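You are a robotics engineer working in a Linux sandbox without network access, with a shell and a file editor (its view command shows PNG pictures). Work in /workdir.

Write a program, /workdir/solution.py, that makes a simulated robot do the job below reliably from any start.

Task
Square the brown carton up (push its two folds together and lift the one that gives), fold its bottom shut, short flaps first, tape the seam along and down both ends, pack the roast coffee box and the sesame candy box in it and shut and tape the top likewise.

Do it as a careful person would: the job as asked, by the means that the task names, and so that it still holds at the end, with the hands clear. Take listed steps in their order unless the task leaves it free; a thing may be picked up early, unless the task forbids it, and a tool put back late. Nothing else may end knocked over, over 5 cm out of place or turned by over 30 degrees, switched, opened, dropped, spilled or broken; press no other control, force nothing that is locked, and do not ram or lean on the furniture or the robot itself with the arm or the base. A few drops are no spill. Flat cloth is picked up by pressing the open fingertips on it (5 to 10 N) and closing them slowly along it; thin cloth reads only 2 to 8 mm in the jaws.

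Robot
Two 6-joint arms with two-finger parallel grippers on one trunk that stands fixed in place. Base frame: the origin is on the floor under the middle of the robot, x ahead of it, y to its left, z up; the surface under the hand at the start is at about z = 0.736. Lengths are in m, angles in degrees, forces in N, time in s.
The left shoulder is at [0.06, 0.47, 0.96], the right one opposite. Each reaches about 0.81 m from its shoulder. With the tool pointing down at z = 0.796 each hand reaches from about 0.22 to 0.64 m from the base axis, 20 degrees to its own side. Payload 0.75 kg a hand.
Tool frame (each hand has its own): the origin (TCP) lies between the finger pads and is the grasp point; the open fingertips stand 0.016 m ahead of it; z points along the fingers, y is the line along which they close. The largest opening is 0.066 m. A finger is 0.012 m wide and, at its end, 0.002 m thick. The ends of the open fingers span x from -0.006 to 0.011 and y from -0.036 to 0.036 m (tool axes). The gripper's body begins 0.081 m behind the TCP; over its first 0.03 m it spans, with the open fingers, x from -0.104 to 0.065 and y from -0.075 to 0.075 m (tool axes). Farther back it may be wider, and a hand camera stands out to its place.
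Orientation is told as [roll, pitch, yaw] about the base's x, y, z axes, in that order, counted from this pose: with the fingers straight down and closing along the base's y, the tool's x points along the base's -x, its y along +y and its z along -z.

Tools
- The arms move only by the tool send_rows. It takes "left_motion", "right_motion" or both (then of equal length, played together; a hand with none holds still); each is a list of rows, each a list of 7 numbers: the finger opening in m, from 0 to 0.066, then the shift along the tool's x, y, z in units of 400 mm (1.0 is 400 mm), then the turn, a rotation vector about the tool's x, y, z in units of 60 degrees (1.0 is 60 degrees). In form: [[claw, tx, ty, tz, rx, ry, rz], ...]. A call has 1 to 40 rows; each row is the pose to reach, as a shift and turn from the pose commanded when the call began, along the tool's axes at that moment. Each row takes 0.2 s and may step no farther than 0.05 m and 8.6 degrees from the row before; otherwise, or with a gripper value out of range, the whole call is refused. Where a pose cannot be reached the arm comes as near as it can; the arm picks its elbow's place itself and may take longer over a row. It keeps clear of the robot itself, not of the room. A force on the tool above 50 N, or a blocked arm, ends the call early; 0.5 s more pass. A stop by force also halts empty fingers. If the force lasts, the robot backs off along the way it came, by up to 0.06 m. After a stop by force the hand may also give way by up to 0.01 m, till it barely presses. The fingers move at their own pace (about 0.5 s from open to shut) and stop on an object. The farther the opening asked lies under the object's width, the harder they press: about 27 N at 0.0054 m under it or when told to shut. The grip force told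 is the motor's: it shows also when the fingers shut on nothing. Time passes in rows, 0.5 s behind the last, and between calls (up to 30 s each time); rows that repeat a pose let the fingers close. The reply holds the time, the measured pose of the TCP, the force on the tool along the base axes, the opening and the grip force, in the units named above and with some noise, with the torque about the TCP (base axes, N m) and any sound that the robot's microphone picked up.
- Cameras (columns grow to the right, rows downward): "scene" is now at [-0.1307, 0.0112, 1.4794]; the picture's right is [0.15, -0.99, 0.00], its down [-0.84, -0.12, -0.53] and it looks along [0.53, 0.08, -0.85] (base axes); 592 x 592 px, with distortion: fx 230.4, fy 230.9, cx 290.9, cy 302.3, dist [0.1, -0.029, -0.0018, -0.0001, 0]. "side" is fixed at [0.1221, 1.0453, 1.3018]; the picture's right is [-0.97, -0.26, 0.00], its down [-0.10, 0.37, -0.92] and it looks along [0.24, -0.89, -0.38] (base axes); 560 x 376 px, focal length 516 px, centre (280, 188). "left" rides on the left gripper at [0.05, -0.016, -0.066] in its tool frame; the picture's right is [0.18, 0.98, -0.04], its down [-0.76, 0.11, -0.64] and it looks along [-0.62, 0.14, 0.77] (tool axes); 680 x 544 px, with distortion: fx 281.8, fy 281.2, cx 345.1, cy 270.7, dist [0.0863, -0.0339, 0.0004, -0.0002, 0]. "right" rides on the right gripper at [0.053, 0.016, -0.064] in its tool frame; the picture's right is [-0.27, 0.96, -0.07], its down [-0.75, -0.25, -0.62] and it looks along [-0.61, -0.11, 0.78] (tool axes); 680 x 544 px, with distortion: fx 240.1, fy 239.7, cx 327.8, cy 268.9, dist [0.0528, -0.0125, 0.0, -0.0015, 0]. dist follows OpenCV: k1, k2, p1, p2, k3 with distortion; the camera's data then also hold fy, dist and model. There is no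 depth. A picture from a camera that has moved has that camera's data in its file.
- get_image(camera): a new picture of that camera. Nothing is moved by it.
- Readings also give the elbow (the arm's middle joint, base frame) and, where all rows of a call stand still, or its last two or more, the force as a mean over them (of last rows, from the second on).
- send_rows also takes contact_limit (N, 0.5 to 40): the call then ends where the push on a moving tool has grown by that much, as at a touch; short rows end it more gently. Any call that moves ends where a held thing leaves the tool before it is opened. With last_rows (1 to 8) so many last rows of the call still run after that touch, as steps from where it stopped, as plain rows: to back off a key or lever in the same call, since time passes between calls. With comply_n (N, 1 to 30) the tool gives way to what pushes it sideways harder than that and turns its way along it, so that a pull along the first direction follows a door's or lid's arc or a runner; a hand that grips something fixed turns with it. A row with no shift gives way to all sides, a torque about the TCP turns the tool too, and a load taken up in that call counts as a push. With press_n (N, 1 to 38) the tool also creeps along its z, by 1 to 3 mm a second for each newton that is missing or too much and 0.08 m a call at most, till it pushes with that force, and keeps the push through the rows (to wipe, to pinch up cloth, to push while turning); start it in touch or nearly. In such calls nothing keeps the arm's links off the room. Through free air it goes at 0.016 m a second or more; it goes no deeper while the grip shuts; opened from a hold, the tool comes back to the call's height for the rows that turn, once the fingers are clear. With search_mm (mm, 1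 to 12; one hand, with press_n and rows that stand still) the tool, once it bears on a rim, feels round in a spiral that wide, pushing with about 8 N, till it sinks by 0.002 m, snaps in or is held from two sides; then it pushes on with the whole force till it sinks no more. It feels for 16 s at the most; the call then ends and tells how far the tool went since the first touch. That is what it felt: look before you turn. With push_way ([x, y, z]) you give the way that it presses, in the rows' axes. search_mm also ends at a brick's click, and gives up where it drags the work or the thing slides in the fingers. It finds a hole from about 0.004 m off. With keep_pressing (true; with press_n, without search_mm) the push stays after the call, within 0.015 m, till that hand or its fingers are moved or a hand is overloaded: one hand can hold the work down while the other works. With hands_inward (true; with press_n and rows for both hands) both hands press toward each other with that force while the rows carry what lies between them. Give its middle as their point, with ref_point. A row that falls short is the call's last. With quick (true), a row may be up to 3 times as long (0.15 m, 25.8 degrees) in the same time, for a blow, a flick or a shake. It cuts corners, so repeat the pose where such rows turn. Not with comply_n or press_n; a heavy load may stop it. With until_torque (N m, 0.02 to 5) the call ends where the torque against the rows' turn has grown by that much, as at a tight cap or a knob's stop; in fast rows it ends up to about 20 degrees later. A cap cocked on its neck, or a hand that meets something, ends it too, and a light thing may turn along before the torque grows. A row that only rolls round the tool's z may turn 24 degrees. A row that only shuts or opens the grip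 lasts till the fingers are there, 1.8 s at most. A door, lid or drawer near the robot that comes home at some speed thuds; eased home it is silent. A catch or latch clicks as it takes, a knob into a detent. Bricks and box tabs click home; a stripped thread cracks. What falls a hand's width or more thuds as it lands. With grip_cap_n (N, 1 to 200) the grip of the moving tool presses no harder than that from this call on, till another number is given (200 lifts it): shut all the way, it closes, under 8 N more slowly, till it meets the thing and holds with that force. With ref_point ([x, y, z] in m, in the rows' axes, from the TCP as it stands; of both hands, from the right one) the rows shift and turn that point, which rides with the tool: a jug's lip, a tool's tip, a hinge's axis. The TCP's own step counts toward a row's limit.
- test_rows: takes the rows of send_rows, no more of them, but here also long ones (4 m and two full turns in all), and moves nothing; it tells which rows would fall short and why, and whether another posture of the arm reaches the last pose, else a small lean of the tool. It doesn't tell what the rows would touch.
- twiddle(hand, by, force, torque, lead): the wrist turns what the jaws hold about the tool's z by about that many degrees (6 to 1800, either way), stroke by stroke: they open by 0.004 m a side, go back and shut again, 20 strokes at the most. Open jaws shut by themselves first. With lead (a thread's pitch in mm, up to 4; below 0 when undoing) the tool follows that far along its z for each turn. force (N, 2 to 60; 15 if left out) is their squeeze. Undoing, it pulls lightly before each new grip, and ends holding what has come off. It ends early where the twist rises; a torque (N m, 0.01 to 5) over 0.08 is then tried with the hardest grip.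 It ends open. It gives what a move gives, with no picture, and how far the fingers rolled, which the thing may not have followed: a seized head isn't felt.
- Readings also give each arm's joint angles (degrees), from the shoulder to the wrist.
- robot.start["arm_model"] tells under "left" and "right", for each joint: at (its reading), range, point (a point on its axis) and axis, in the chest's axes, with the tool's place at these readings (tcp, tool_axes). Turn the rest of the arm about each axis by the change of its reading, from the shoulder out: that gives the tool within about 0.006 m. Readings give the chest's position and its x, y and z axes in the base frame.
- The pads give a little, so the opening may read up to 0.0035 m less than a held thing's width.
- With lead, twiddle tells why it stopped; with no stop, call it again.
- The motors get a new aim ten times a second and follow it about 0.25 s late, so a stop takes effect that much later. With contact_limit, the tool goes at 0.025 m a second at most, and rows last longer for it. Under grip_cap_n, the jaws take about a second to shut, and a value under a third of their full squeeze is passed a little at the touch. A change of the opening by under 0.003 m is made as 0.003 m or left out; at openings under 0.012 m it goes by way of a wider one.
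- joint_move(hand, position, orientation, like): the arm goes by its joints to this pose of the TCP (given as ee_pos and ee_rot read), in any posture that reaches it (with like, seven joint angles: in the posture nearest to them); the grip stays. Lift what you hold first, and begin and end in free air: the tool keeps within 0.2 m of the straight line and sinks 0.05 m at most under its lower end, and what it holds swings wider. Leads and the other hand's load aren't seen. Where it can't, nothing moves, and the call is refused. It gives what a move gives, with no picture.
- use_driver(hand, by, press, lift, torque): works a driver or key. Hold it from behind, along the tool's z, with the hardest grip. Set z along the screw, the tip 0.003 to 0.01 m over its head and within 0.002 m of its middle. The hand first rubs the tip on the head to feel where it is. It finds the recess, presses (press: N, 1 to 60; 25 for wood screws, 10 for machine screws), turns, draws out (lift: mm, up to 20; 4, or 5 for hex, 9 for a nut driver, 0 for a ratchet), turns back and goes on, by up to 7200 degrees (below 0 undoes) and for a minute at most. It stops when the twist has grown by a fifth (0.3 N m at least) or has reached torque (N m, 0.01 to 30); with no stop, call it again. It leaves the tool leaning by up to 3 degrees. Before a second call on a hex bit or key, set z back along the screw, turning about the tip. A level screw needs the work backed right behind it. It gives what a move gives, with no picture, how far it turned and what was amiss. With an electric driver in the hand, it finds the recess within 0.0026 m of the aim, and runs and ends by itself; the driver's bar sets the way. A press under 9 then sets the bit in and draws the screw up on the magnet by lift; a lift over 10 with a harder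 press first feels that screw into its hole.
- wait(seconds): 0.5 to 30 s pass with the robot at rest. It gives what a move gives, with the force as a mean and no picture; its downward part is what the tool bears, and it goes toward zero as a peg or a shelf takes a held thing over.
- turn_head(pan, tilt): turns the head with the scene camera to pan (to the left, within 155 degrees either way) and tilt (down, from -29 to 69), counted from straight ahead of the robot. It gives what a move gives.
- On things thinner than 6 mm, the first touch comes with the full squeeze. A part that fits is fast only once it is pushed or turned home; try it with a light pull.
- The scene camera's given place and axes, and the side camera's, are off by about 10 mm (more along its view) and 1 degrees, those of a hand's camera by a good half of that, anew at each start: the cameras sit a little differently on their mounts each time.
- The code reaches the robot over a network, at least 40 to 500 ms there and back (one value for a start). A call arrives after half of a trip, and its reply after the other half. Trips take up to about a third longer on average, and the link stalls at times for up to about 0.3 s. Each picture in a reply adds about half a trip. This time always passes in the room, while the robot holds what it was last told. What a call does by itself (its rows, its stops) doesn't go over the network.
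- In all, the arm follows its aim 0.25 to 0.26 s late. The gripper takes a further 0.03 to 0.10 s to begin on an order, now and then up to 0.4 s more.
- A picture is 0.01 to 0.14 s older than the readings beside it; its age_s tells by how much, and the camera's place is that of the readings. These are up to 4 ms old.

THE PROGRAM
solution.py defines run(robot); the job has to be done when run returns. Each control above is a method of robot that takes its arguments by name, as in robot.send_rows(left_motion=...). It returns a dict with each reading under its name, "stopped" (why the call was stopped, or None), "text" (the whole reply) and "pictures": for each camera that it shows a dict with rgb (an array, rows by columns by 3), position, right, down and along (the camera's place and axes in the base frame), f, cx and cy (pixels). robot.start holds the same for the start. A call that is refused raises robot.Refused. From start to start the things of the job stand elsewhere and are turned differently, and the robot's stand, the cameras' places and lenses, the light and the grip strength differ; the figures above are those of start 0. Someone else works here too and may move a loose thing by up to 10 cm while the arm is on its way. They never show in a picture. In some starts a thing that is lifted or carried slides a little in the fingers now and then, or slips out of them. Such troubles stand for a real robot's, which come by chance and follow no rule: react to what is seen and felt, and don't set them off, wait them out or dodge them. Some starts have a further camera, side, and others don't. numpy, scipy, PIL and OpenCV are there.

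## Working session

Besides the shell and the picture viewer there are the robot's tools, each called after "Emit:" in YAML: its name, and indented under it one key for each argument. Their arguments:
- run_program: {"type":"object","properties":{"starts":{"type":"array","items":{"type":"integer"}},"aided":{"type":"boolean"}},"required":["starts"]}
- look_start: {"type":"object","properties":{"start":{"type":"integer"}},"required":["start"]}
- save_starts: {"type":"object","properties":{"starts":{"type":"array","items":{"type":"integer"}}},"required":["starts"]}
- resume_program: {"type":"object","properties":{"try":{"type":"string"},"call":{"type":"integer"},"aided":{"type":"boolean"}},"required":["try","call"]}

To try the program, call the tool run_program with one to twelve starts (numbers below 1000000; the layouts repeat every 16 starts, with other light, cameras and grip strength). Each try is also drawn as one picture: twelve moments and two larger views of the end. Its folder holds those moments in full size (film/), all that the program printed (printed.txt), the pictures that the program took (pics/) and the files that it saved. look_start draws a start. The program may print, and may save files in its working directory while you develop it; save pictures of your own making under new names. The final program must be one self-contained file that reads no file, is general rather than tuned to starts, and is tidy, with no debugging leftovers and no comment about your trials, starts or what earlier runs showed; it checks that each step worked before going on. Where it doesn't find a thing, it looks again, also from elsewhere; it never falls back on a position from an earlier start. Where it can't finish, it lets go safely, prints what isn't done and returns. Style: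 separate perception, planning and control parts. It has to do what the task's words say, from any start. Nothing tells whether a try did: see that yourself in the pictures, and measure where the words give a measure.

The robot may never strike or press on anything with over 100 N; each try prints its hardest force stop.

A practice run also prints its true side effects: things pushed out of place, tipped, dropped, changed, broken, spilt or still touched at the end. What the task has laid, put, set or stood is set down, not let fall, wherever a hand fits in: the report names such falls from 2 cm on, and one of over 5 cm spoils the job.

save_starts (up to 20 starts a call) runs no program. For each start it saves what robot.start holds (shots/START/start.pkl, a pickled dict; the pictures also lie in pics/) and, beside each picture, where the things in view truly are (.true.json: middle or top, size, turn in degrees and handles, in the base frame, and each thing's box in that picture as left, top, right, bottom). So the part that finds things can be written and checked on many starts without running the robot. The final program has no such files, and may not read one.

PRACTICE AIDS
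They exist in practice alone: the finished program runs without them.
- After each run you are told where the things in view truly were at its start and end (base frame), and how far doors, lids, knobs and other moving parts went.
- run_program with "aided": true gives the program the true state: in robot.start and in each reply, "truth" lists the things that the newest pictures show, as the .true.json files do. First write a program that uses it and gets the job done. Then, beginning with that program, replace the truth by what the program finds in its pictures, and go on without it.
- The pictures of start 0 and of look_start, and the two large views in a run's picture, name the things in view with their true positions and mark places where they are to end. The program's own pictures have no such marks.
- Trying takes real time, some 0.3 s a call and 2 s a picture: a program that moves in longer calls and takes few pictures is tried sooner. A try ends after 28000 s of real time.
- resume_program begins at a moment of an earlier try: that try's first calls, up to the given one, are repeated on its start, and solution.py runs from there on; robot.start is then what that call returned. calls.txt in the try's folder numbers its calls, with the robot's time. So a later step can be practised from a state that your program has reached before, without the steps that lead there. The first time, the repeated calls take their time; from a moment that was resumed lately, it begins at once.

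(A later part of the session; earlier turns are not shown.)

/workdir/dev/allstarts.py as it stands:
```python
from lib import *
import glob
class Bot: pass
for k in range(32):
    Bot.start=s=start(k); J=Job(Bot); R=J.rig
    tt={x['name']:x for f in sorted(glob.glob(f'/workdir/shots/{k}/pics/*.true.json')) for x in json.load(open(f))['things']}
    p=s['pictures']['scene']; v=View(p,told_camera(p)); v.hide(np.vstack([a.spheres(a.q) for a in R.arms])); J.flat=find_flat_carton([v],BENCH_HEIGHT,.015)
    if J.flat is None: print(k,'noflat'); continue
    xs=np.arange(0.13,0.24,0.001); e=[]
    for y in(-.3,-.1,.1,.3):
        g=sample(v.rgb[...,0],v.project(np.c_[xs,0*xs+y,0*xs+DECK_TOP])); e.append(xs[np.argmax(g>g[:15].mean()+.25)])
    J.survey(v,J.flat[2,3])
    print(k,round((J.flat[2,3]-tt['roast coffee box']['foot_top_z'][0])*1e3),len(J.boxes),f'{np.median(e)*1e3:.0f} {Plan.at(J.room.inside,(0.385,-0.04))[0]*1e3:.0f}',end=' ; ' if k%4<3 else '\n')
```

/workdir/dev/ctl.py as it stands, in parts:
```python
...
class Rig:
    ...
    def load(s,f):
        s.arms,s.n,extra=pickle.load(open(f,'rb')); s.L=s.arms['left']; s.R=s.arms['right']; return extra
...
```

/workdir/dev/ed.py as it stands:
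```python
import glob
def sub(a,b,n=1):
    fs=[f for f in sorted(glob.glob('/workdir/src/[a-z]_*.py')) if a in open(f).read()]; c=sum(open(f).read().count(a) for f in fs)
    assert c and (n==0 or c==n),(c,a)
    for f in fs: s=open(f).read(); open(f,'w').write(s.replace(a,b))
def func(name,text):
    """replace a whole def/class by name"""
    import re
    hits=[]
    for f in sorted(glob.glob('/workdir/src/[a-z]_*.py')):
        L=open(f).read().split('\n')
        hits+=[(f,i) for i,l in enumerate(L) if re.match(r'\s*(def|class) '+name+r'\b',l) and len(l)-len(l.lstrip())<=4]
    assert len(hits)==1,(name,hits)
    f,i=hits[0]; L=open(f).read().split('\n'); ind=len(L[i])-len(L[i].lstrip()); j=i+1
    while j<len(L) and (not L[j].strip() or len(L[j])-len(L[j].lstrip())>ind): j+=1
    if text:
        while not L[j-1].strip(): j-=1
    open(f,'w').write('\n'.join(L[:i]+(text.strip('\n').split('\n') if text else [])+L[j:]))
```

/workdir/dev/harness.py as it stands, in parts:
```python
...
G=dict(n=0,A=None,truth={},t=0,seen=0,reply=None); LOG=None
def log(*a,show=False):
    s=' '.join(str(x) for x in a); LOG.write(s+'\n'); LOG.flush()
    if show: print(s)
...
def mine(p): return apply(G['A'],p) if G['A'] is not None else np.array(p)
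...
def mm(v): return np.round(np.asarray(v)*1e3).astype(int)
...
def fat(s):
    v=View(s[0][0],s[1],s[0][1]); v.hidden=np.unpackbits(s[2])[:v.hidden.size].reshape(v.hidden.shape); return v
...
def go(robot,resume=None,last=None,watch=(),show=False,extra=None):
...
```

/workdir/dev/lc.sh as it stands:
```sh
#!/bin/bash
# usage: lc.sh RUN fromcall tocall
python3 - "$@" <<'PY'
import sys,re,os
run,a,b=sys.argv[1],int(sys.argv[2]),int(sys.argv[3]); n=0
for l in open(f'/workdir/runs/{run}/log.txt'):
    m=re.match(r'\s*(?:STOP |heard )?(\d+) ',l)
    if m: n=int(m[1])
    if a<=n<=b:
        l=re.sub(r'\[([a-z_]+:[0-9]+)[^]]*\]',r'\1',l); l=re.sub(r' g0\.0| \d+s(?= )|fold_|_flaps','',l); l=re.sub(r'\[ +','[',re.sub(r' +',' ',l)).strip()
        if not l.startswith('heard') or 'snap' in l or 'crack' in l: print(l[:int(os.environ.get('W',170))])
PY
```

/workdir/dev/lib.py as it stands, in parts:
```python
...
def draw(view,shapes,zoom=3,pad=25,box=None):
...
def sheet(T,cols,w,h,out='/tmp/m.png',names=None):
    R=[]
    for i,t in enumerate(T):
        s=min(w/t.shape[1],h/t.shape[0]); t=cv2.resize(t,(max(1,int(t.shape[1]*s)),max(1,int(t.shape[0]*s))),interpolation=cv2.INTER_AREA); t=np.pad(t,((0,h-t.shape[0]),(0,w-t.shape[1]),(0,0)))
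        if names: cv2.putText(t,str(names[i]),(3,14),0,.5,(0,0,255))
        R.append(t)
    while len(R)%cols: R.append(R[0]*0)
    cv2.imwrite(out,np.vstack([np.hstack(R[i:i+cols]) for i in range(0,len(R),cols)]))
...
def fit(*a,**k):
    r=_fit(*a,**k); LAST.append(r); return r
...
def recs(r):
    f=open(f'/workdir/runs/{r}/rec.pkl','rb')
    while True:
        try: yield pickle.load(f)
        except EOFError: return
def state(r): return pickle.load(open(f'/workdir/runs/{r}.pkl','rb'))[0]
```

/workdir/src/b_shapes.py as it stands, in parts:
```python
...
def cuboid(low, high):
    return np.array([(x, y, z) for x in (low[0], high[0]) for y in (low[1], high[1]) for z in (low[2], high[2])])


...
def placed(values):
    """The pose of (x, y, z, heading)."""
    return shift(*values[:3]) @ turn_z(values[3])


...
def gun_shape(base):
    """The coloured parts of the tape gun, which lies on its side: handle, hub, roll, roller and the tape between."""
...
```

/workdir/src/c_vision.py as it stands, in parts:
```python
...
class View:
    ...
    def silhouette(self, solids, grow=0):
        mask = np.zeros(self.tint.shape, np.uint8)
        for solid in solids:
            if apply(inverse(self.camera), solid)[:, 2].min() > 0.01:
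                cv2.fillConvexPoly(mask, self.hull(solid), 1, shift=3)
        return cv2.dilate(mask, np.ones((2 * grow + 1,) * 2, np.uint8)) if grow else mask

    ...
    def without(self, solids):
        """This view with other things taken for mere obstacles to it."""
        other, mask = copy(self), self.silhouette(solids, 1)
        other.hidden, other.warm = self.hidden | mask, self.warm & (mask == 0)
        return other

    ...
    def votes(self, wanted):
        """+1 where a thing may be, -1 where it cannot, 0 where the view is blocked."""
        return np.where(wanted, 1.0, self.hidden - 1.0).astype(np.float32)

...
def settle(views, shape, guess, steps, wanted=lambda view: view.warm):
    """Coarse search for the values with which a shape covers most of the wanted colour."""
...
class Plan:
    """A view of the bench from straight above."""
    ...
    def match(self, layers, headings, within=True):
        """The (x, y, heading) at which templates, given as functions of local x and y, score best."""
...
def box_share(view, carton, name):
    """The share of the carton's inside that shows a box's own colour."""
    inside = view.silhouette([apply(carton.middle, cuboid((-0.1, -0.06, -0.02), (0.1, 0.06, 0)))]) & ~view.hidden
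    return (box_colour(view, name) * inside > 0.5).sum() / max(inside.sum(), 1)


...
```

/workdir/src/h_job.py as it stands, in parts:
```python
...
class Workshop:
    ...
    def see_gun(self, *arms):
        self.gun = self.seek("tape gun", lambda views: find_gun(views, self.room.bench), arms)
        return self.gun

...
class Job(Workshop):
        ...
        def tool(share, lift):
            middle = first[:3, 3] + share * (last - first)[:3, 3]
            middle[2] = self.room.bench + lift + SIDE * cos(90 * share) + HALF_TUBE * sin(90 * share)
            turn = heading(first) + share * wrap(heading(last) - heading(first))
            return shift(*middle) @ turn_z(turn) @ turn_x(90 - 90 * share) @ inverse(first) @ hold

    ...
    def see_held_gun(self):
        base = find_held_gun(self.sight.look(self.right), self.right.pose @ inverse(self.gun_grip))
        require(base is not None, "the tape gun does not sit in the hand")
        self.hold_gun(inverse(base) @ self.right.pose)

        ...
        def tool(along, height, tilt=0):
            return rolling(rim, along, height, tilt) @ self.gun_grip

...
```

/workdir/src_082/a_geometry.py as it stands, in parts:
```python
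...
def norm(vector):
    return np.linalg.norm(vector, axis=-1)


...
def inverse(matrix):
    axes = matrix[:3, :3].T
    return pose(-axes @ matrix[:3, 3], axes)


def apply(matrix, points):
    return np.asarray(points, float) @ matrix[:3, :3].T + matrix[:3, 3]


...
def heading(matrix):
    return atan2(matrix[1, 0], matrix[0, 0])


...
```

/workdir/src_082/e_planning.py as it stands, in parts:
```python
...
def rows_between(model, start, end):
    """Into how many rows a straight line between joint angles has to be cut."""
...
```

View /tmp/m.png

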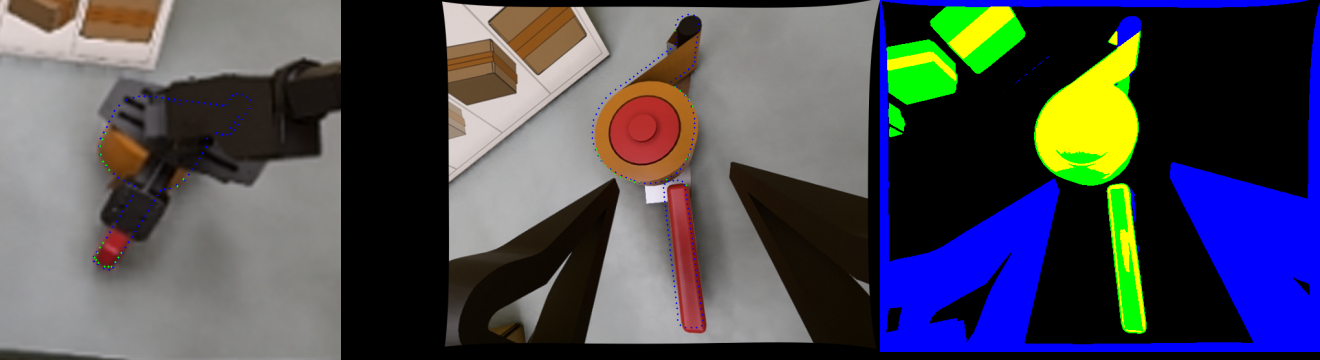

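```bash
cd /workdir/dev; python3 - <<'EOF'
from ed import *
func('find_gun','''
def find_gun(views, bench, last=None):
    """The base of the tape gun lying on the bench, or None; it is sought by its colours, and where it was last."""
    first = views[0]
    red = first.warm & (first.warmth > 0.6) & (first.hue > 0.7)
    orange = first.warm & (first.warmth > 1.0) & (first.hue < 0.62)

    def radius(x, y):
        return np.hypot(x - ROLL[0], y - ROLL[1])

    def handle(x, y):
        return (np.abs(x + 0.088) < 0.065) & (np.abs(y + 0.0175) < 0.012)

    def shape(values):
        return gun_shape(placed(values))

    layers = [(first.votes(red), lambda x, y: (radius(x, y) < 0.033) | handle(x, y)),
              (first.votes(orange), lambda x, y: np.abs(radius(x, y) - 0.048) < 0.007)]
    x, y, angle = Plan(first, bench + 0.05).match(layers, range(-180, 180, 8))
    starts = [settle([first], shape, (x, y, bench, angle), (0.01, 0.01, 0, 5))]
    if last is not None:
        starts.append((*last[:2, 3], bench, heading(last)))
    best = max((fit(views, shape, start, (0.02, 0.02, 0, 5), 4) for start in starts), key=lambda result: result.good * result.points)
    return placed(best.values) if best.good else None
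''')
sub('lambda views: find_gun(views, self.room.bench)','lambda views: find_gun(views, self.room.bench, self.gun)')
EOF
cat > regun3.py <<'EOF'
from harness import *
import glob
n=0
for f in sorted(sum((glob.glob('/workdir/runs/%s*/v[0-9][0-9][0-9]_gun.pkl'%a) for a in sys.argv[1:]),[])):
    d=pickle.load(open(f,'rb')); G['A']=d['A']; t=d['truth'].get('red tape gun')
    if not t: continue
    V=[fat(s).without(d['things']) for s in d['views']]
    for name,vs in (('all',V),('hand',V[1:])):
        if not vs: continue
        LAST.clear(); r=find_gun(vs,d['bench']); n+=1
        e=None if r is None else mm(apply(r,(-.094,-.017,.029))-mine(t['handles'][0]))
        if e is None or norm(e)>10 or LAST[-1].support<.7: print(f[14:-8],name,e,[round(x.support,2) for x in LAST])
print(n)
EOF
python3 regun3.py 083 081 082 076; python3 allstarts.py 2>&1 | tail -5 | cut -c1-250
```

```text
082_start12/v658 all None [0.21]
082_start12/v665 all None [0.29]
083_start35/v064 all [ 9  7 -4] [0.96]
144
12 6 2 235 100 ; 13 12 1 174 140 ; 14 -22 2 181 115 ; 15 9 2 170 135
16 -20 2 183 115 ; 17 10 2 189 135 ; 18 -1 2 229 95 ; 19 3 2 130 75
20 1 2 190 123 ; 21 9 2 223 115 ; 22 -12 2 176 85 ; 23 24 2 180 110
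24 -31 2 173 105 ; 25 9 2 202 130 ; 26 -12 2 179 125 ; 27 0 2 188 130
28 30 2 212 145 ; 29 -12 2 180 125 ; 30 0 2 183 125 ; 31 25 2 184 145
```

```bash
cd /workdir; W=150 dev/lc.sh 083_start41 418 446;  W=150 dev/lc.sh 083_start46 316 326; grep -A1 "STOP" runs/083_start4[56]/log.txt | grep "q \["
```

```text
421 see_box pack:701 sesame [0.491 0.482 0.736] 2 err [8 1 -1] -0.0 size [0 -1 -1] sup [1.0, 0.94] 0.2s
422 swing:121 l [485 480 859] lag[2 2 2] F[0 0 2] g66.1
425 see_box take_box:201 sesame [0.485 0.481 0.736] 1 err [1 0 -1] -0.2 size [2 2 0] sup [0.88, 0.71] 0.3s
426 take_box:209 l [493 481 803] lag[3 0 3] F[-3 1 3] g66.1
427 take_box:210 l [506 480 780] lag[-3 1 -2] F[-4 0 3] g66.1
428 take_box:210 l [510 481 768] lag[-3 1 -2] F[-6 -1 1] g66.1
429 take_box:211 l [511 481 768] lag[-5 1 -2] F[-3 0 2] g46.7
430 take_box:215 l [508 479 806] lag[-1 2 0] F[1 0 -7] g46.7
431 swing:121 l [377 47 968] lag[-1 0 6] F[0 1 -1] g46.7
433 see_carton pack:713 [0.347 0.087 0.788] h-22.1 tilt0 c90 [2 -3 -48 -10] err [0 0 -1][3 -2 0][5 -1 -1][2 0 0] | bbf=90 btf=-12 bw=92 fbf=90 ftf=-48
434 pack:715 l [359 67 949] lag[-1 0 5] F[6 -6 -3] g46.7
435 pack:715 l [357 69 900] lag[1 -2 4] F[0 0 0] g46.7
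436 pack:715 l [357 65 860] lag[0 2 -1] F[0 -2 2] g46.7
437 pack:715 l [359 62 817] lag[-3 2 -13] F[-1 4 14] g47.6
438 pack:715 l [363 54 815] lag[-7 7 -29] F[-7 11 32] g47.0
439 pack:715 l [366 47 816] lag[-11 13 -41] F[-6 12 40] g47.0
439 Trying again, because the sesame candy box does not go in
440 clear_hand:742 l [368 44 818] lag[-3 3 -2] F[5 -5 -4] g46.7
441 clear_hand:744 l [366 48 843] lag[0 -1 3] F[0 0 -6] g46.7
442 clear_hand:742 r [354 -125 937] lag[0 1 -1] F[1 2 -1] g30.4
443 clear_hand:750 r [340 -172 983] lag[-1 -1 0] F[4 2 -1] g30.4
444 swing:121 l [357 551 1115] lag[2 -2 6] F[5 2 0] g46.7
445 swing:121 r [368 -555 1127] lag[-1 4 -5] F[-1 2 -3] g30.4
446 swing:121 l [344 153 983] lag[1 -1 1] F[0 1 2] g65.5
share sesame candy box [0.0, 0.036]
316 roll:583 r [153 45 1006] lag[3 -2 2] F[-7 3 -1] g22.0 nose[-128 1 -33]
317 roll:583 r [185 31 1031] lag[1 0 1] F[-5 9 -5] g22.0 nose[-127 0 -36]
heard 318 snap
318 roll:583 r [195 25 1040] lag[3 -1 2] F[-5 8 -5] g22.0 nose[-128 0 -36]
319 lay_strip:631 r [151 4 1118] lag[0 -2 -1] F[0 2 -7] g22.0 nose[-162 -38 40]
320 lay_strip:632 l [406 4 934] lag[-5 0 -4] F[0 0 -3]
321 lay_strip:633 l [387 73 1001] lag[-1 0 0] F[4 -4 0]
STOP 322 swing:121<travel:127<return_gun:570 heard: thud stopped in row 40 (right hand): the held thing left the tool; the commanded pose is now the m
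q [41.4, 9.8, 0.0, 100.0, 41.6, 38.7, -1.5] [-21.1, 7.3, 0.0, 133.0, 111.1, 35.0, 22.2]
323 swing:121 r [494 -515 912] lag[0 0 0] F[0 0 1] nose[391 -232 55]
323 Trying again, because stopped in row 40 (right hand): the held thing left the tool; the co
324 clear_hand:742 r [494 -514 913] lag[0 -1 -1] F[0 -1 -1] nose[391 -232 57]
325 clear_hand:750 r [437 -533 947] lag[1 -1 2] F[4 -2 -2]
326 swing:121 r [367 -552 1123] lag[-1 0 -2] F[0 0 -2]
runs/083_start45/log.txt-   q [42.4, 13.4, 0.0, 107.6, 52.0, 29.1, -13.1] [-16.4, 17.9, 0.0, 130.4, 77.6, 47.0, 41.6]
runs/083_start45/log.txt-   q [42.1, 13.9, 0.0, 107.2, 51.9, 29.5, -13.4] [-14.9, 19.7, 0.0, 114.3, 54.2, 51.7, 62.9]
runs/083_start46/log.txt-   q [41.4, 9.8, 0.0, 100.0, 41.6, 38.7, -1.5] [-21.1, 7.3, 0.0, 133.0, 111.1, 35.0, 22.2]
```

```bash
cd /workdir; grep -h see_held runs/083_start*/log.txt | cut -d' ' -f1,4- | cut -c1-100; cd dev; python3 - <<'EOF'
from lib import *
for run in ('083_start45','083_start46','083_start35','083_start37','083_start38','083_start41'):
    J=state(run+'/fold'); m=J.right.model; prev=None
    for r in recs(run):
        if r['arm']!='right': continue
        if 'return_gun' in r['where'] and 'swing' in r['where']:
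            way=np.r_[[prev],r['track'][::2]]; print(run,r['n'],[list(map(int,q)) for q in way])
            Q=[q for a,b in zip(way,way[1:]) for q in np.linspace(a,b,rows_between(m,a,b)+1)]
            g=np.array([(m.tool(q)@inverse(GUN_GRIP))[2,:3] for q in Q]); print('   up in gun frame x',(g[::3,0]*10).round().astype(int),'z',(g[::3,2]*10).round().astype(int),len(Q))
        prev=r['aim']
EOF
```

```text
285 in hand [ 0 -1  1] [ 0.5 -2.3  0.8] err [3 2 0] handle [4 2 0] sup [0.68] 0.3s
553 in hand [0 0 1] [ 0.5 -7.8 -0.2] err [2 2 1] handle [3 2 2] sup [0.71] 0.3s
323 in hand [2 1 2] [-1.4 -1.4 -0.6] err [1 1 1] handle [0 0 2] sup [0.63] 0.3s
568 in hand [0 0 5] [-1.2 -0.2 -0.5] err [3 2 0] handle [2 3 1] sup [0.71] 0.3s
302 in hand [-4  0  3] [-2.  -1.   0.3] err [ 4  6 -4] handle [ 4  7 -3] sup [0.59] 0.3s
545 in hand [-4  0  4] [-1.3 -1.3  0.6] err [ 5  8 -2] handle [ 4  7 -2] sup [0.62] 0.3s
303 in hand [-3  0  2] [-0.6 -6.9 -0.2] err [1 3 0] handle [1 4 0] sup [0.58] 0.4s
348 in hand [3 0 0] [-0.4 -2.2 -0.5] err [1 3 1] handle [-1  1  1] sup [0.56] 0.3s
594 in hand [ 3 -1 -1] [-0.2 -2.7 -0.8] err [2 3 0] handle [-2  1  0] sup [0.58] 0.3s
309 in hand [1 0 3] [-0.3 -0.7  0.2] err [2 2 0] handle [2 2 0] sup [0.68] 0.3s
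575 in hand [0 1 2] [-0.4 -0.5 -0. ] err [2 1 0] handle [2 1 0] sup [0.72] 0.3s
301 in hand [-2 -1  2] [ 1.6 -1.6 -0.5] err [ 4  3 -2] handle [ 4  2 -2] sup [0.69] 0.3s
545 in hand [-3 -1  3] [ 1.6 -5.2 -0.9] err [ 3  2 -3] handle [ 4  3 -2] sup [0.75] 0.3s
609 in hand [ 1 -1 30] [ 0.1  0.6 -1. ] err [ 3  2 -2] handle [ 5  4 -2] sup [0.16, 0.77] 0.5s
672 in hand [-4 -1  3] [ 1.9 -3.  -0.9] err [ 3  3 -2] handle [ 4  3 -2] sup [0.72] 0.3s
285 in hand [0 1 4] [-0.9 -0.7 -0.3] err [0 2 0] handle [1 0 1] sup [0.74] 0.3s
083_start45 335 [[97, 9, 82, -58, 72, 31], [78, -1, 72, -45, 85, 42], [35, 0, 79, 15, 61, 54], [-2, -1, 110, 52, 52, 46], [-14, 16, 130, 73, 43, 45], [-20, 17, 133, 81, 41, 45]]
   up in gun frame x [ -8  -9 -10 -10 -10  -8  -7  -5  -3  -1   0   0   0] z [ 0  0  0  1  2  3  4  5  6  8  8 10 10] 39
083_start45 581 [[98, 12, 91, -59, 68, 40], [78, 2, 81, -46, 79, 48], [35, 3, 81, 15, 62, 57], [-19, 10, 120, 72, 46, 25], [-15, 17, 129, 75, 47, 41], [-23, 19, 133, 84, 45, 40]]
   up in gun frame x [ -8  -9 -10 -10 -10  -8  -6  -5  -3  -2   0   0   1   1] z [ 1  0  0  1  3  4  5  6  7  8  8  9 10 10] 42
083_start45 644 [[99, 5, 103, -65, 62, 47], [76, 0, 95, -57, 61, 50], [29, 3, 81, 5, 62, 68], [-12, 13, 107, 46, 51, 51], [-10, 18, 113, 49, 52, 61], [-18, 21, 115, 58, 50, 62]]
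   up in gun frame x [ -8  -9  -9 -10 -10  -8  -6  -5  -3  -1  -1  -1] z [ 0 -1 -1  0  2  4  5  7  8  9 10 10] 36
083_start45 707 [[98, 11, 94, -62, 65, 43], [77, 5, 86, -57, 65, 45], [38, 3, 82, -5, 71, 53], [5, 17, 75, 17, 78, 54], [-16, 38, 88, 44, 74, 53], [-15, 39, 90, 45, 75, 53]]
   up in gun frame x [ -8  -9  -9 -10 -10  -9  -8  -6  -5  -3   0   1] z [ 0 -1 -1  0  2  4  5  7  8  9 10 10] 34
083_start46 323 [[95, 3, 92, -54, 64, 28], [82, -2, 82, -58, 66, 33], [49, -15, 95, 9, 64, 30], [-13, 3, 125, 97, 39, 21], [-33, 13, 145, 132, 27, 21]]
   up in gun frame x [ -8  -8  -9 -10 -10  -9  -8  -6  -4  -2   0   2   2   2   2   1] z [ 0 -2 -2  0  2  3  4  5  5  6  7  8  8  9 10 10] 47
083_start35 320 [[95, 9, 85, -60, 68, 28], [68, 0, 87, -81, 77, 4], [14, 23, 123, -94, 34, -70], [20, 26, 121, -97, 32, -50]]
   up in gun frame x [-8 -6 -4 -3  0  2  3  3  1  0] z [ 0  0  0  0  3  6  8  9 10 10] 29
083_start35 590 [[95, 12, 94, -60, 65, 37], [68, 3, 94, -83, 76, 13], [22, 27, 123, -108, 37, -38]]
   up in gun frame x [-8 -6 -4 -3  0  2  3  3] z [1 1 0 0 3 5 8 9] 24
083_start37 359 [[94, 18, 70, -55, 74, 29], [66, 2, 83, -86, 80, 12], [14, 8, 152, -138, 26, -19]]
   up in gun frame x [-8 -6 -5 -3 -1  1  4  5  5  3  0] z [ 0  0 -1 -1 -1  1  3  5  8  9 10] 31
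083_start37 602 [[92, 22, 77, -59, 67, 41], [86, 16, 83, -64, 60, 36], [14, 7, 151, -135, 24, -23]]
   up in gun frame x [-8 -7 -5 -2  1  2  2  1] z [ 0  0  1  3  5  8  9 10] 23
083_start38 335 [[96, 22, 66, -61, 77, 30], [76, 4, 74, -17, 39, 27], [26, 11, 107, 92, 60, 7], [-5, 10, 107, 96, 57, 7], [0, 21, 126, 124, 27, 14], [-12, 20, 134, 150, 20, 12]]
   up in gun frame x [ -8  -9 -10  -9  -9  -7  -4  -1   2   3   4   4   4   4   2   1   0] z [ 0  0 -1 -2  0  3  4  5  5  5  5  5  6  8 10 10 10] 49
083_start38 580 [[97, 16, 91, -67, 64, 45], [78, 5, 79, -30, 58, 51], [24, 8, 106, 110, 48, 10], [0, 20, 129, 120, 26, 19], [-14, 20, 134, 145, 21, 16]]
   up in gun frame x [ -8  -9 -10 -10  -8  -6  -4  -1   2   5   5   4   3   1   1   0] z [ 0  0  1  1  4  5  6  6  5  5  6  7  9 10 10 10] 46
083_start41 341 [[98, 18, 72, -56, 79, 26], [75, 9, 58, -46, 94, 40], [32, 14, 56, 4, 76, 53], [-9, 6, 91, 37, 64, 45], [-34, 31, 112, 63, 60, 43]]
   up in gun frame x [ -7  -8  -9 -10 -10  -9  -8  -7  -5  -3  -2   0   1] z [ 1  0  0  1  2  3  4  5  6  7  9 10 10] 37
```

```bash
cd /workdir; W=130 dev/lc.sh 083_start41 400 416; grep -E "see_gun" runs/083_start45/log.txt runs/083_start46/log.txt | sed -E 's/\[[a-z_:0-9<]+\]//' | cut -c1-100
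```

```text
400 take_box:211 l [376 365 785] lag[-2 3 -1] F[-2 0 1] g48.4
401 take_box:215 l [375 366 825] lag[-1 2 -1] F[0 -1 -7] g48.4
402 swing:121 l [376 48 986] lag[0 -1 6] F[-6 6 -4] g48.4
404 see_carton pack:713 [0.382 0.06 0.788] h-26.0 tilt0 c91 [0 0 -47 -10] err [0 0 -1][4 -2 -1][2 -2 0][1 -1 0] | bbf=90 btf=-12 b
405 pack:715 l [375 48 967] lag[1 -1 5] F[0 0 -1] g48.4
406 pack:715 l [376 47 920] lag[0 0 2] F[1 -1 -1] g48.4
407 pack:715 l [376 47 877] lag[1 0 0] F[-1 0 -1] g48.4
408 pack:715 l [373 42 824] lag[2 1 -2] F[0 -1 2] g48.4
409 pack:715 l [331 60 811] lag[-3 4 -1] F[-4 5 0] g48.4
410 pack:715 l [330 59 801] lag[-3 3 -4] F[-1 0 2] g48.4
411 release_box:219 l [329 59 797] lag[-2 3 0] F[0 2 0] g48.4
412 release_box:220 l [329 59 797] lag[-2 3 1] F[-1 0 1] g62.3
413 release_box:221 l [329 59 797] lag[-2 3 1] F[1 0 2] g62.3
414 pack:719 l [376 47 984] lag[0 0 -2] F[0 -1 -2] g62.3
415 swing:121 l [385 125 983] lag[1 0 1] F[5 -5 0] g66.1
share roast coffee box [0.0, 0.009]
done coffee: call 419 t=751
== candy
runs/083_start45/log.txt:64 see_gun  [ 0.457 -0.428  0.747] 43 err [ 2  2 -1] handle [ 3  1 -1] sup 
runs/083_start45/log.txt:288 see_gun  [ 0.457 -0.428  0.747] 43 err [ 2  2 -1] handle [ 3  1 -1] sup
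runs/083_start45/log.txt:292 see_gun  [ 0.455 -0.43   0.747] 43 err [ 0 -1 -1] handle [ 0  0 -1] sup
runs/083_start45/log.txt:532 see_gun  [ 0.46  -0.432  0.747] 44 err [ 2  2 -1] handle [ 2  1 -1] sup
runs/083_start45/log.txt:536 see_gun  [ 0.458 -0.434  0.747] 43 err [ 0 -1 -1] handle [-1  0 -1] sup
runs/083_start45/log.txt:596 see_gun  [ 0.498 -0.429  0.747] 57 err [ 2  2 -1] handle [ 3  2 -1] sup
runs/083_start45/log.txt:600 see_gun  [ 0.495 -0.431  0.747] 56 err [-1  0 -1] handle [ 0  0 -1] sup
runs/083_start45/log.txt:659 see_gun  [ 0.496 -0.395  0.747] 90 err [ 1  3 -1] handle [ 3  3 -1] sup
runs/083_start45/log.txt:663 see_gun  [ 0.494 -0.398  0.747] 89 err [-1  0 -1] handle [ 0  0 -1] sup
runs/083_start45/log.txt:721 see_gun  [ 0.502 -0.393  0.747] 91 err [ 2  3 -1] handle [ 4  2 -1] sup
runs/083_start46/log.txt:64 see_gun  [ 0.441 -0.586  0.735] -1 err [2 0 0] handle [2 0 0] sup [0.89]
runs/083_start46/log.txt:272 see_gun  [ 0.441 -0.586  0.735] -1 err [2 0 0] handle [2 0 0] sup [0.93
runs/083_start46/log.txt:276 see_gun  [ 0.442 -0.587  0.735] -1 err [ 3 -1  0] handle [ 3 -1  0] sup
runs/083_start46/log.txt:338 see_gun  [ 0.718 -0.462  0.735] 114 sup [0.93] 0.4s
runs/083_start46/log.txt:343 see_gun  [ 0.718 -0.462  0.735] 114 sup [0.93] 0.4s
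```

```bash
cd /workdir/dev; grep "^done" ../runs/083_start46/log.txt ../runs/083_start41/log.txt ../runs/083_start45/log.txt | sed 's/.*start//; s/.log.txt:done//; s/ t=.*//' | tr '\n' ' '; python3 - <<'EOF'
from harness import *
import glob
T=[];N=[]
for f in sorted(glob.glob('/workdir/runs/083*/in[0-9]*.pkl')):
    s,c=pickle.load(open(f,'rb')); v=fat(s); sh=[round(float(box_share(v,c,n)),3) for n in BOX_SIZES]
    im=draw(v,[[apply(c.middle, cuboid((-0.1, -0.06, -0.02), (0.1, 0.06, 0)))]],1,50); T.append(im); N.append(f[23:-4]+str(sh))
d=pickle.load(open('/workdir/runs/083_start41/v404_carton.pkl','rb')); T.append(draw(fat(d['views'][0]),[d['result'].shape()],4,40)); N.append('')
sheet(T,5,280,230,names=N)
EOF
```

```text
46 cal: call 60 46 places: call 67 46 room1: call 86 46 room: call 105 46 open: call 146 46 stand: call 163 46 square: call 180 46 fold: call 270 41 cal: call 60 41 places: call 67 41 room1: call 86 41 room: call 105 41 open: call 164 41 stand: call 181 41 square: call 198 41 fold: call 288 41 tape: call 351 41 turn: call 372 41 splay: call 390 41 coffee: call 419 45 cal: call 60 45 places: call 67 45 room1: call 102 45 room: call 121 45 open: call 162 45 stand: call 179 45 square: call 196 45 fold: call 286 45 tape: call 345 45 turn: call 366 45 splay: call 385 45 coffee: call 414 45 candy: call 443 45 fold2: call 530 45 tape2: call 717 45 park: call 722 
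```

View /tmp/m.png

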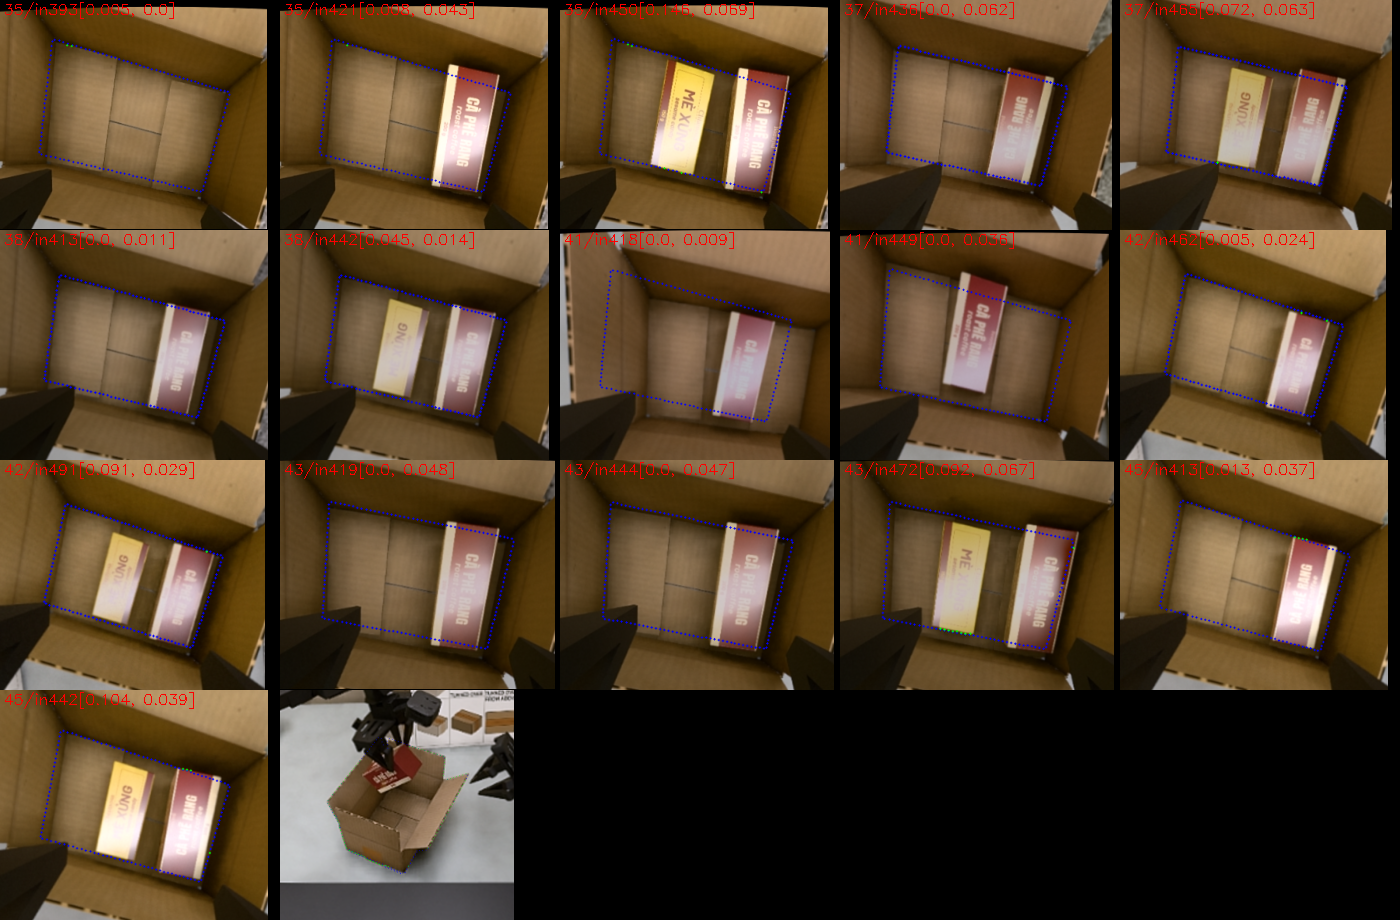

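```bash
cd /workdir/dev; python3 - <<'EOF'
from harness import *
import glob
for f in sorted(glob.glob('/workdir/runs/08*/in[0-9]*.pkl')):
    s,c=pickle.load(open(f,'rb')); v=fat(s)
    inside=(v.silhouette([apply(c.middle, cuboid((-0.1, -0.06, -0.02), (0.1, 0.06, 0)))]) & ~v.hidden)>0
    r,g,b=np.log(cv2.GaussianBlur(v.rgb,(0,0),2)+.02)[inside].T
    ex=(r-g)-0.6*(g-b); ex-=np.median(ex); w=r-b; w-=np.median(w)
    print(f[23:-4],'red',(ex>.12).mean().round(3),'yellow',(ex<-.12).mean().round(3),'foreign',((np.abs(ex)>.12)|(w<-.35)).mean().round(3))
EOF
cat > /workdir/solution.py <<'EOF'
import sys; sys.path.insert(0,'/workdir/dev')
from harness import *
def run(robot):
    rg=Job.return_gun
    def rg2(J):
        J.see_held_gun(); print(G['reply']['right_gripper_force']); rg(J)
    Job.return_gun=rg2
    go(robot,resume='083_start46/fold',last='tape',show=True)
EOF
```

```text
12/in476 red 0.165 yellow 0.126 foreign 0.341
12/in505 red 0.203 yellow 0.209 foreign 0.523
35/in393 red 0.0 yellow 0.144 foreign 0.144
35/in421 red 0.162 yellow 0.143 foreign 0.384
35/in450 red 0.217 yellow 0.256 foreign 0.617
37/in436 red 0.103 yellow 0.093 foreign 0.297
37/in465 red 0.124 yellow 0.147 foreign 0.451
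38/in413 red 0.115 yellow 0.108 foreign 0.315
38/in442 red 0.143 yellow 0.149 foreign 0.448
41/in418 red 0.107 yellow 0.109 foreign 0.326
41/in449 red 0.116 yellow 0.075 foreign 0.281
42/in462 red 0.188 yellow 0.137 foreign 0.371
42/in491 red 0.24 yellow 0.198 foreign 0.543
43/in419 red 0.149 yellow 0.12 foreign 0.371
43/in444 red 0.147 yellow 0.112 foreign 0.363
43/in472 red 0.169 yellow 0.207 foreign 0.545
45/in413 red 0.15 yellow 0.135 foreign 0.362
45/in442 red 0.178 yellow 0.215 foreign 0.545
```

Emit:
resume_program:
  try: "083_start46"
  call: 270
  aided: true

```text
start 46: the program ran to its end; ended at 540 s after 65 calls; force stops 0; side effects: none; picture: runs/084_start46/film.png
truly, at the start (base frame, m): brown carton middle [0.327, -0.134, 0.738], turned -95.0 degrees; roast coffee box middle [0.301, 0.06, 0.766], turned -4.0 degrees; brown carton inside top [0.282, -0.13, 0.814], turned -95.0 degrees; sesame candy box middle [0.468, -0.005, 0.756], turned -4.0 degrees; brown carton back wall middle [0.314, -0.283, 0.747], turned to 178.0 degrees (shut 90.0, open 0.0); brown carton back top flap middle [0.402, -0.291, 0.747], turned to 0.0 degrees (shut 90.0, open 0.0); brown carton front top flap middle [0.415, -0.141, 0.738], turned to 0.0 degrees (shut 90.0, open 0.0); brown carton left wall middle [0.33, -0.099, 0.744], turned to 2.0 degrees (shut 90.0, open 0.0); brown carton back bottom flap middle [0.225, -0.275, 0.747], turned to 0.0 degrees (shut 90.0, open 0.0); brown carton left top flap middle [0.415, -0.106, 0.744], turned to 0.0 degrees (shut 90.0, open 0.0); brown carton front bottom flap middle [0.238, -0.126, 0.738], turned to 0.0 degrees (shut 90.0, open 0.0); brown carton left bottom flap middle [0.245, -0.091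, 0.744], turned to 0.0 degrees (shut 90.0, open 0.0)
truly, at the end (base frame, m): brown carton middle [0.353, -0.146, 0.862], turned -25.0 degrees; roast coffee box middle [0.621, 0.311, 0.766], turned -16.0 degrees; brown carton inside top [0.385, -0.076, 0.907], turned -25.0 degrees; sesame candy box middle [0.35, 0.344, 0.756], turned -25.0 degrees; red tape gun middle [0.431, -0.591, 0.765], turned 1.0 degrees; brown carton back bottom flap middle [0.407, -0.044, 0.913], turned to 90.3 degrees (shut 90.0, open 0.0); brown carton left bottom flap middle [0.321, -0.048, 0.909], turned to 90.0 degrees (shut 90.0, open 0.0); brown carton back wall middle [0.423, -0.009, 0.862], turned to 92.6 degrees (shut 90.0, open 0.0); brown carton left wall middle [0.287, -0.03, 0.862], turned to 87.4 degrees (shut 90.0, open 0.0); brown carton front bottom flap middle [0.369, -0.111, 0.913], turned to 90.2 degrees (shut 90.0, open 0.0); brown carton back top flap middle [0.423, -0.01, 0.774], turned to 2.1 degrees (shut 90.0, open 0.0); brown carton left top flap middle [0.287, -0.03, 0.778], turned to 0.0 degrees (shut 90.0, open 0.0); brown carton front top flap middle [0.354, -0.145, 0.774], turned to 1.4 degrees (shut 90.0, open 0.0)
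truly, parts that move: brown carton back wall turns from 90 (shut) to 0 (open) degrees: 178 at the start, 45 to 178 on the way, 92.6 at the end; brown carton back top flap turns from 90 (shut) to 0 (open) degrees: 0 at the start, -0.7 to 9 on the way, 2.1 at the end; brown carton front top flap turns from 90 (shut) to 0 (open) degrees: 0 at the start, -0.3 to 4 on the way, 1.4 at the end; brown carton left wall turns from 90 (shut) to 0 (open) degrees: 2 at the start, 2 to 135 on the way, 87.4 at the end; brown carton back bottom flap turns from 90 (shut) to 0 (open) degrees: 0 at the start, -24.8 to 90.5 on the way, 90.3 at the end; brown carton left top flap turns from 90 (shut) to 0 (open) degrees: 0 at the start, 0 to 0 on the way, 0 at the end; brown carton front bottom flap turns from 90 (shut) to 0 (open) degrees: 0 at the start, -81.9 to 90.3 on the way, 90.2 at the end; brown carton left bottom flap turns from 90 (shut) to 0 (open) degrees: 0 at the start, -5.3 to 107.2 on the way, 90 at the end
resumed dq [np.float64(0.0), np.float64(0.0)]
272 see_gun [lift_gun:534<tape:647] [ 0.441 -0.586  0.735] -1 err [2 0 0] handle [2 0 0] sup [0.9, 0.9] 0.4s
276 see_gun [grip_gun:509<lift_gun:540<tape:647] [ 0.443 -0.587  0.735] -1 err [ 4 -1  0] handle [ 3 -1  0] sup [0.94, 0.94] 0.6s
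285 see_held_gun [bring_gun:553<tape:648] in hand [-1  0  3] [-0.8 -0.5 -0.3] err [1 2 0] handle [0 0 1] sup [0.71] 0.3s
323 see_held_gun [tape:650] in hand [ 0 -1  4] [-0.2  3.4  2.3] err [-4 -1  0] handle [-2  2  2] sup [0.5] 0.3s
27.0
332 see_carton [check_seal:654<tape:651] [ 0.391 -0.074  0.862] h-24.0 tilt0 c86 [90 90 90 90] err [-1  0  1][ 3 -2  1][ 0 -2  2] | bbf=90 btf=2 bw=93 fbf=90 ftf=1 lbf=90 ltf=0 lw=87 sup [0.98] 0.1s
reached tape 335 540.0
```

```bash
cd /workdir; W=110 dev/lc.sh 084_start46 324 329; for s in 35 37 38 42 43 45; do grep -E "return_gun:571" runs/083_start$s/log.txt | awk 'NR%2==0' | sed -E 's/\[[a-z_:0-9<]+\]//; s/ +/ /g; s/nose.*//' | tr '\n' ';'; echo; done; W=110 dev/lc.sh 083_start45 600 607; grep -n -E "^ *(32[0-3]) " runs/083_start46/calls.txt | cut -c1-200; grep -E "^ *(5[78][09]|64[23]|540|604|667|296) " runs/083_start45/calls.txt | cut -c1-100;  grep -E "^ *(280) " runs/083_start46/calls.txt | cut -c1-100
```

```text
325 swing:121 r [395 -604 808] lag[3 0 2] F[0 0 -2] g21.8 nose[402 -448 -101]
326 return_gun:571 r [399 -605 777] lag[-1 2 -1] F[-5 2 3] g22.0 nose[406 -446 -129]
327 return_gun:571 r [398 -605 761] lag[0 1 -1] F[-4 2 3] g22.0 nose[405 -447 -145]
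328 release_gun:522 r [398 -605 761] lag[0 1 0] F[-2 1 2] g21.8
329 release_gun:523 r [398 -605 761] lag[0 1 0] F[-1 1 2] g49.8
 322 531s r [ 512 -403 755] lag[-1 -1 -1] F[-4 -1 1] g21.9 ; 592 966s r [ 513 -407 752] lag[0 2 0] F[-3 -2 0] g21.9 ;
 361 661s r [ 390 -450 767] lag[1 3 0] F[-3 0 1] g21.8 ; 604 1103s r [ 389 -450 770] lag[0 2 0] F[-2 0 0] g21.8 ;
 337 622s r [ 475 -549 750] lag[1 2 1] F[-5 0 1] g21.8 ; 582 1072s r [ 473 -550 752] lag[1 0 1] F[-3 2 0] g21.8 ;
 387 652s r [ 456 -450 765] lag[-1 1 -1] F[-4 0 2] g21.8 ; 633 1062s r [ 461 -453 766] lag[-3 2 -2] F[-3 -1 2] g21.8 ;
 344 556s r [ 460 -519 752] lag[1 1 1] F[-3 0 0] g21.8 ; 612 973s r [ 459 -517 752] lag[0 0 0] F[-3 1 0] g21.8 ;
 337 539s r [ 435 -477 774] lag[-2 3 -3] F[-5 1 1] g21.8 ; 709 1142s r [ 513 -443 774] lag[-1 -2 -2] F[-5 2 1] g21.8 ;
600 see_gun grip_gun:509 [0.495 -0.431 0.747] 56 err [-1 0 -1] handle [0 0 -1] sup [0.94] 0.5s
601 grip_gun:512 r [485 -477 822] lag[0 0 1] F[1 0 3] g50.0
602 grip_gun:513 r [479 -483 777] lag[1 -1 0] F[-1 0 3] g50.0
603 grip_gun:513 r [486 -478 770] lag[-1 1 -1] F[-4 1 3] g50.0
604 grip_gun:514 r [486 -478 770] lag[-1 1 -1] F[-3 1 2] g21.8
605 lift_gun:543 r [482 -478 828] lag[3 0 1] F[0 -1 -8] g21.5 nose[325 -157 -14]
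606 swing:121 r [493 -245 1056] lag[0 1 -2] F[1 0 -7] g21.5 nose[142 -131 22]
320:320 517.0 s send_rows
321:321 518.6 s send_rows
322:322 527.9 s send_rows
323:323 528.7 s send_rows
296 465.6 s send_rows
540 847.8 s send_rows
570 897.4 s send_rows
579 910.9 s send_rows
580 920.1 s send_rows
589 935.2 s joint_move
604 959.6 s send_rows
642 1022.2 s send_rows
643 1030.2 s send_rows
667 1068.8 s send_rows
280 450.9 s send_rows
```

View /workdir/runs/083_start45/v609_held_gun.png

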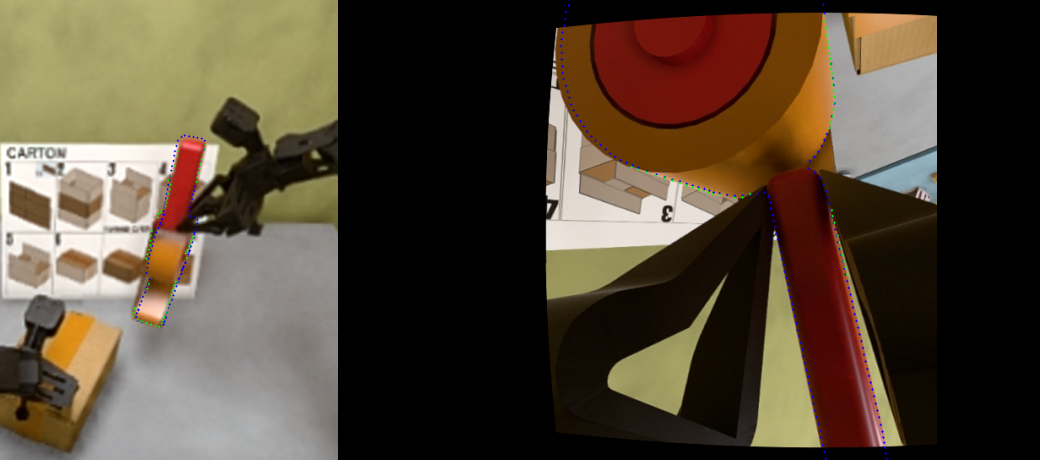

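```bash
cd /workdir/dev; python3 - <<'EOF'
from harness import *
import glob
o=[]
for f in sorted(glob.glob('/workdir/runs/08*/in[0-9]*.pkl')):
    s,c=pickle.load(open(f,'rb')); v=fat(s)
    inside=(v.silhouette([apply(c.middle, cuboid((-0.1, -0.06, -0.02), (0.1, 0.06, 0)))]) & ~v.hidden)>0
    r,g,b=cv2.GaussianBlur(v.rgb,(0,0),2)[inside].T
    ex=r+b-2*g; ex-=np.median(ex)
    o.append(f"{f[23:-4]} {(ex>.1).mean():.3f} {(ex<-.14).mean():.3f}")
print(' | '.join(o))
EOF
sed -n 1,227p ../src/a_geometry.py | grep -n -E "def |^[A-Z_, ]+ =" | tr '\n' ';' | cut -c1-2500; sed -n 128,152p ../src/b_shapes.py
```

```text
12/in476 0.219 0.000 | 12/in505 0.264 0.028 | 35/in393 0.000 0.000 | 35/in421 0.214 0.000 | 35/in450 0.251 0.101 | 37/in436 0.165 0.000 | 37/in465 0.181 0.057 | 38/in413 0.203 0.000 | 38/in442 0.226 0.032 | 41/in418 0.171 0.000 | 41/in449 0.182 0.000 | 42/in462 0.224 0.000 | 42/in491 0.293 0.029 | 43/in419 0.235 0.000 | 43/in444 0.233 0.000 | 43/in472 0.218 0.069 | 45/in413 0.216 0.000 | 45/in442 0.253 0.049
17:X, Y, Z = np.eye(3);18:HANDS = ("left", "right");19:TOOL_DOWN = np.diag([-1.0, 1.0, -1.0]);22:def sin(angle):;26:def cos(angle):;30:def atan2(y, x):;34:def acos(value):;38:def wrap(angle, period=360.0):;42:def norm(vector):;46:def unit(vector):;51:def pose(position=(0, 0, 0), axes=np.eye(3)):;58:def shift(x=0.0, y=0.0, z=0.0):;62:def turn_x(angle):;67:def turn_y(angle):;72:def turn_z(angle):;77:def twist(values):;82:def inverse(matrix):;87:def apply(matrix, points):;91:def frame(position, z, x=None, y=None):;100:def rotation_between(a, b):;105:def blend(a, b, share):;110:def heading(matrix):;114:def read_pose(position, angles):;118:def told_angles(matrix):;122:def told_camera(picture):;142:    FLANGE = pose(axes=[[0, 0, 1], [0, 1, 0], [-1, 0, 0]]);144:    def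 __init__(self, hand, start):;158:    def corrected(self, trunk, offsets, mount_error):;163:    def links(self, q):;172:    def tool(self, q):;175:    def camera(self, q):;178:    def margin(self, q):;182:    def postures(self, tool):;199:    def nearest(self, tool, near):;202:    def solve(self, tool, near):;207:    def joint_axes(self, links):;213:    def jacobian(self, q):;218:    def weight_torques(self, q):;


def about_hold(change):
    """A change of the gun's pose, made about the place where its handle is held."""
    return shift(*GUN_HOLD) @ change @ shift(*-GUN_HOLD)


def gun_bulk(base):
    return [apply(base, cuboid((-0.155, -0.03, 0), (-0.015, -0.005, 0.046))),
            apply(base, cuboid((-0.017, -0.05, 0), (0.095, 0.066, 0.058))),
            apply(base, cuboid((0.07, -0.066, 0), (0.155, 0.02, 0.058)))]


def arm_spheres(links, gap):
    """Spheres (x, y, z, radius) that enclose an arm; the hand's come first."""
    shoulder, elbow, wrist, _, tool = links
    hand = [(0.002, side * (gap / 2 + out), z, radius) for side in (-1, 1)
            for out, z, radius in ((0.001, 0.010, 0.007), (0.005, -0.005, 0.013), (0.011, -0.025, 0.022), (0.016, -0.05, 0.029))]
    hand += [(0, y, -0.085, 0.03) for y in (-0.055, -0.02, 0.02, 0.055)]
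    hand += [(0.055, 0, -0.078, 0.03), (-0.084, 0, -0.113, 0.038), (-0.01, 0, -0.125, 0.038), (0, 0, -0.165, 0.04)]
    hand = np.array(hand)
    spheres = [np.c_[apply(tool, hand[:, :3]), hand[:, 3]]]
    for start, end in ((wrist, elbow), (elbow, shoulder)):
        spheres.append(np.c_[np.linspace(start[:3, 3], end[:3, 3], 7, endpoint=False), np.full(7, 0.048)])
    return np.vstack(spheres)
```

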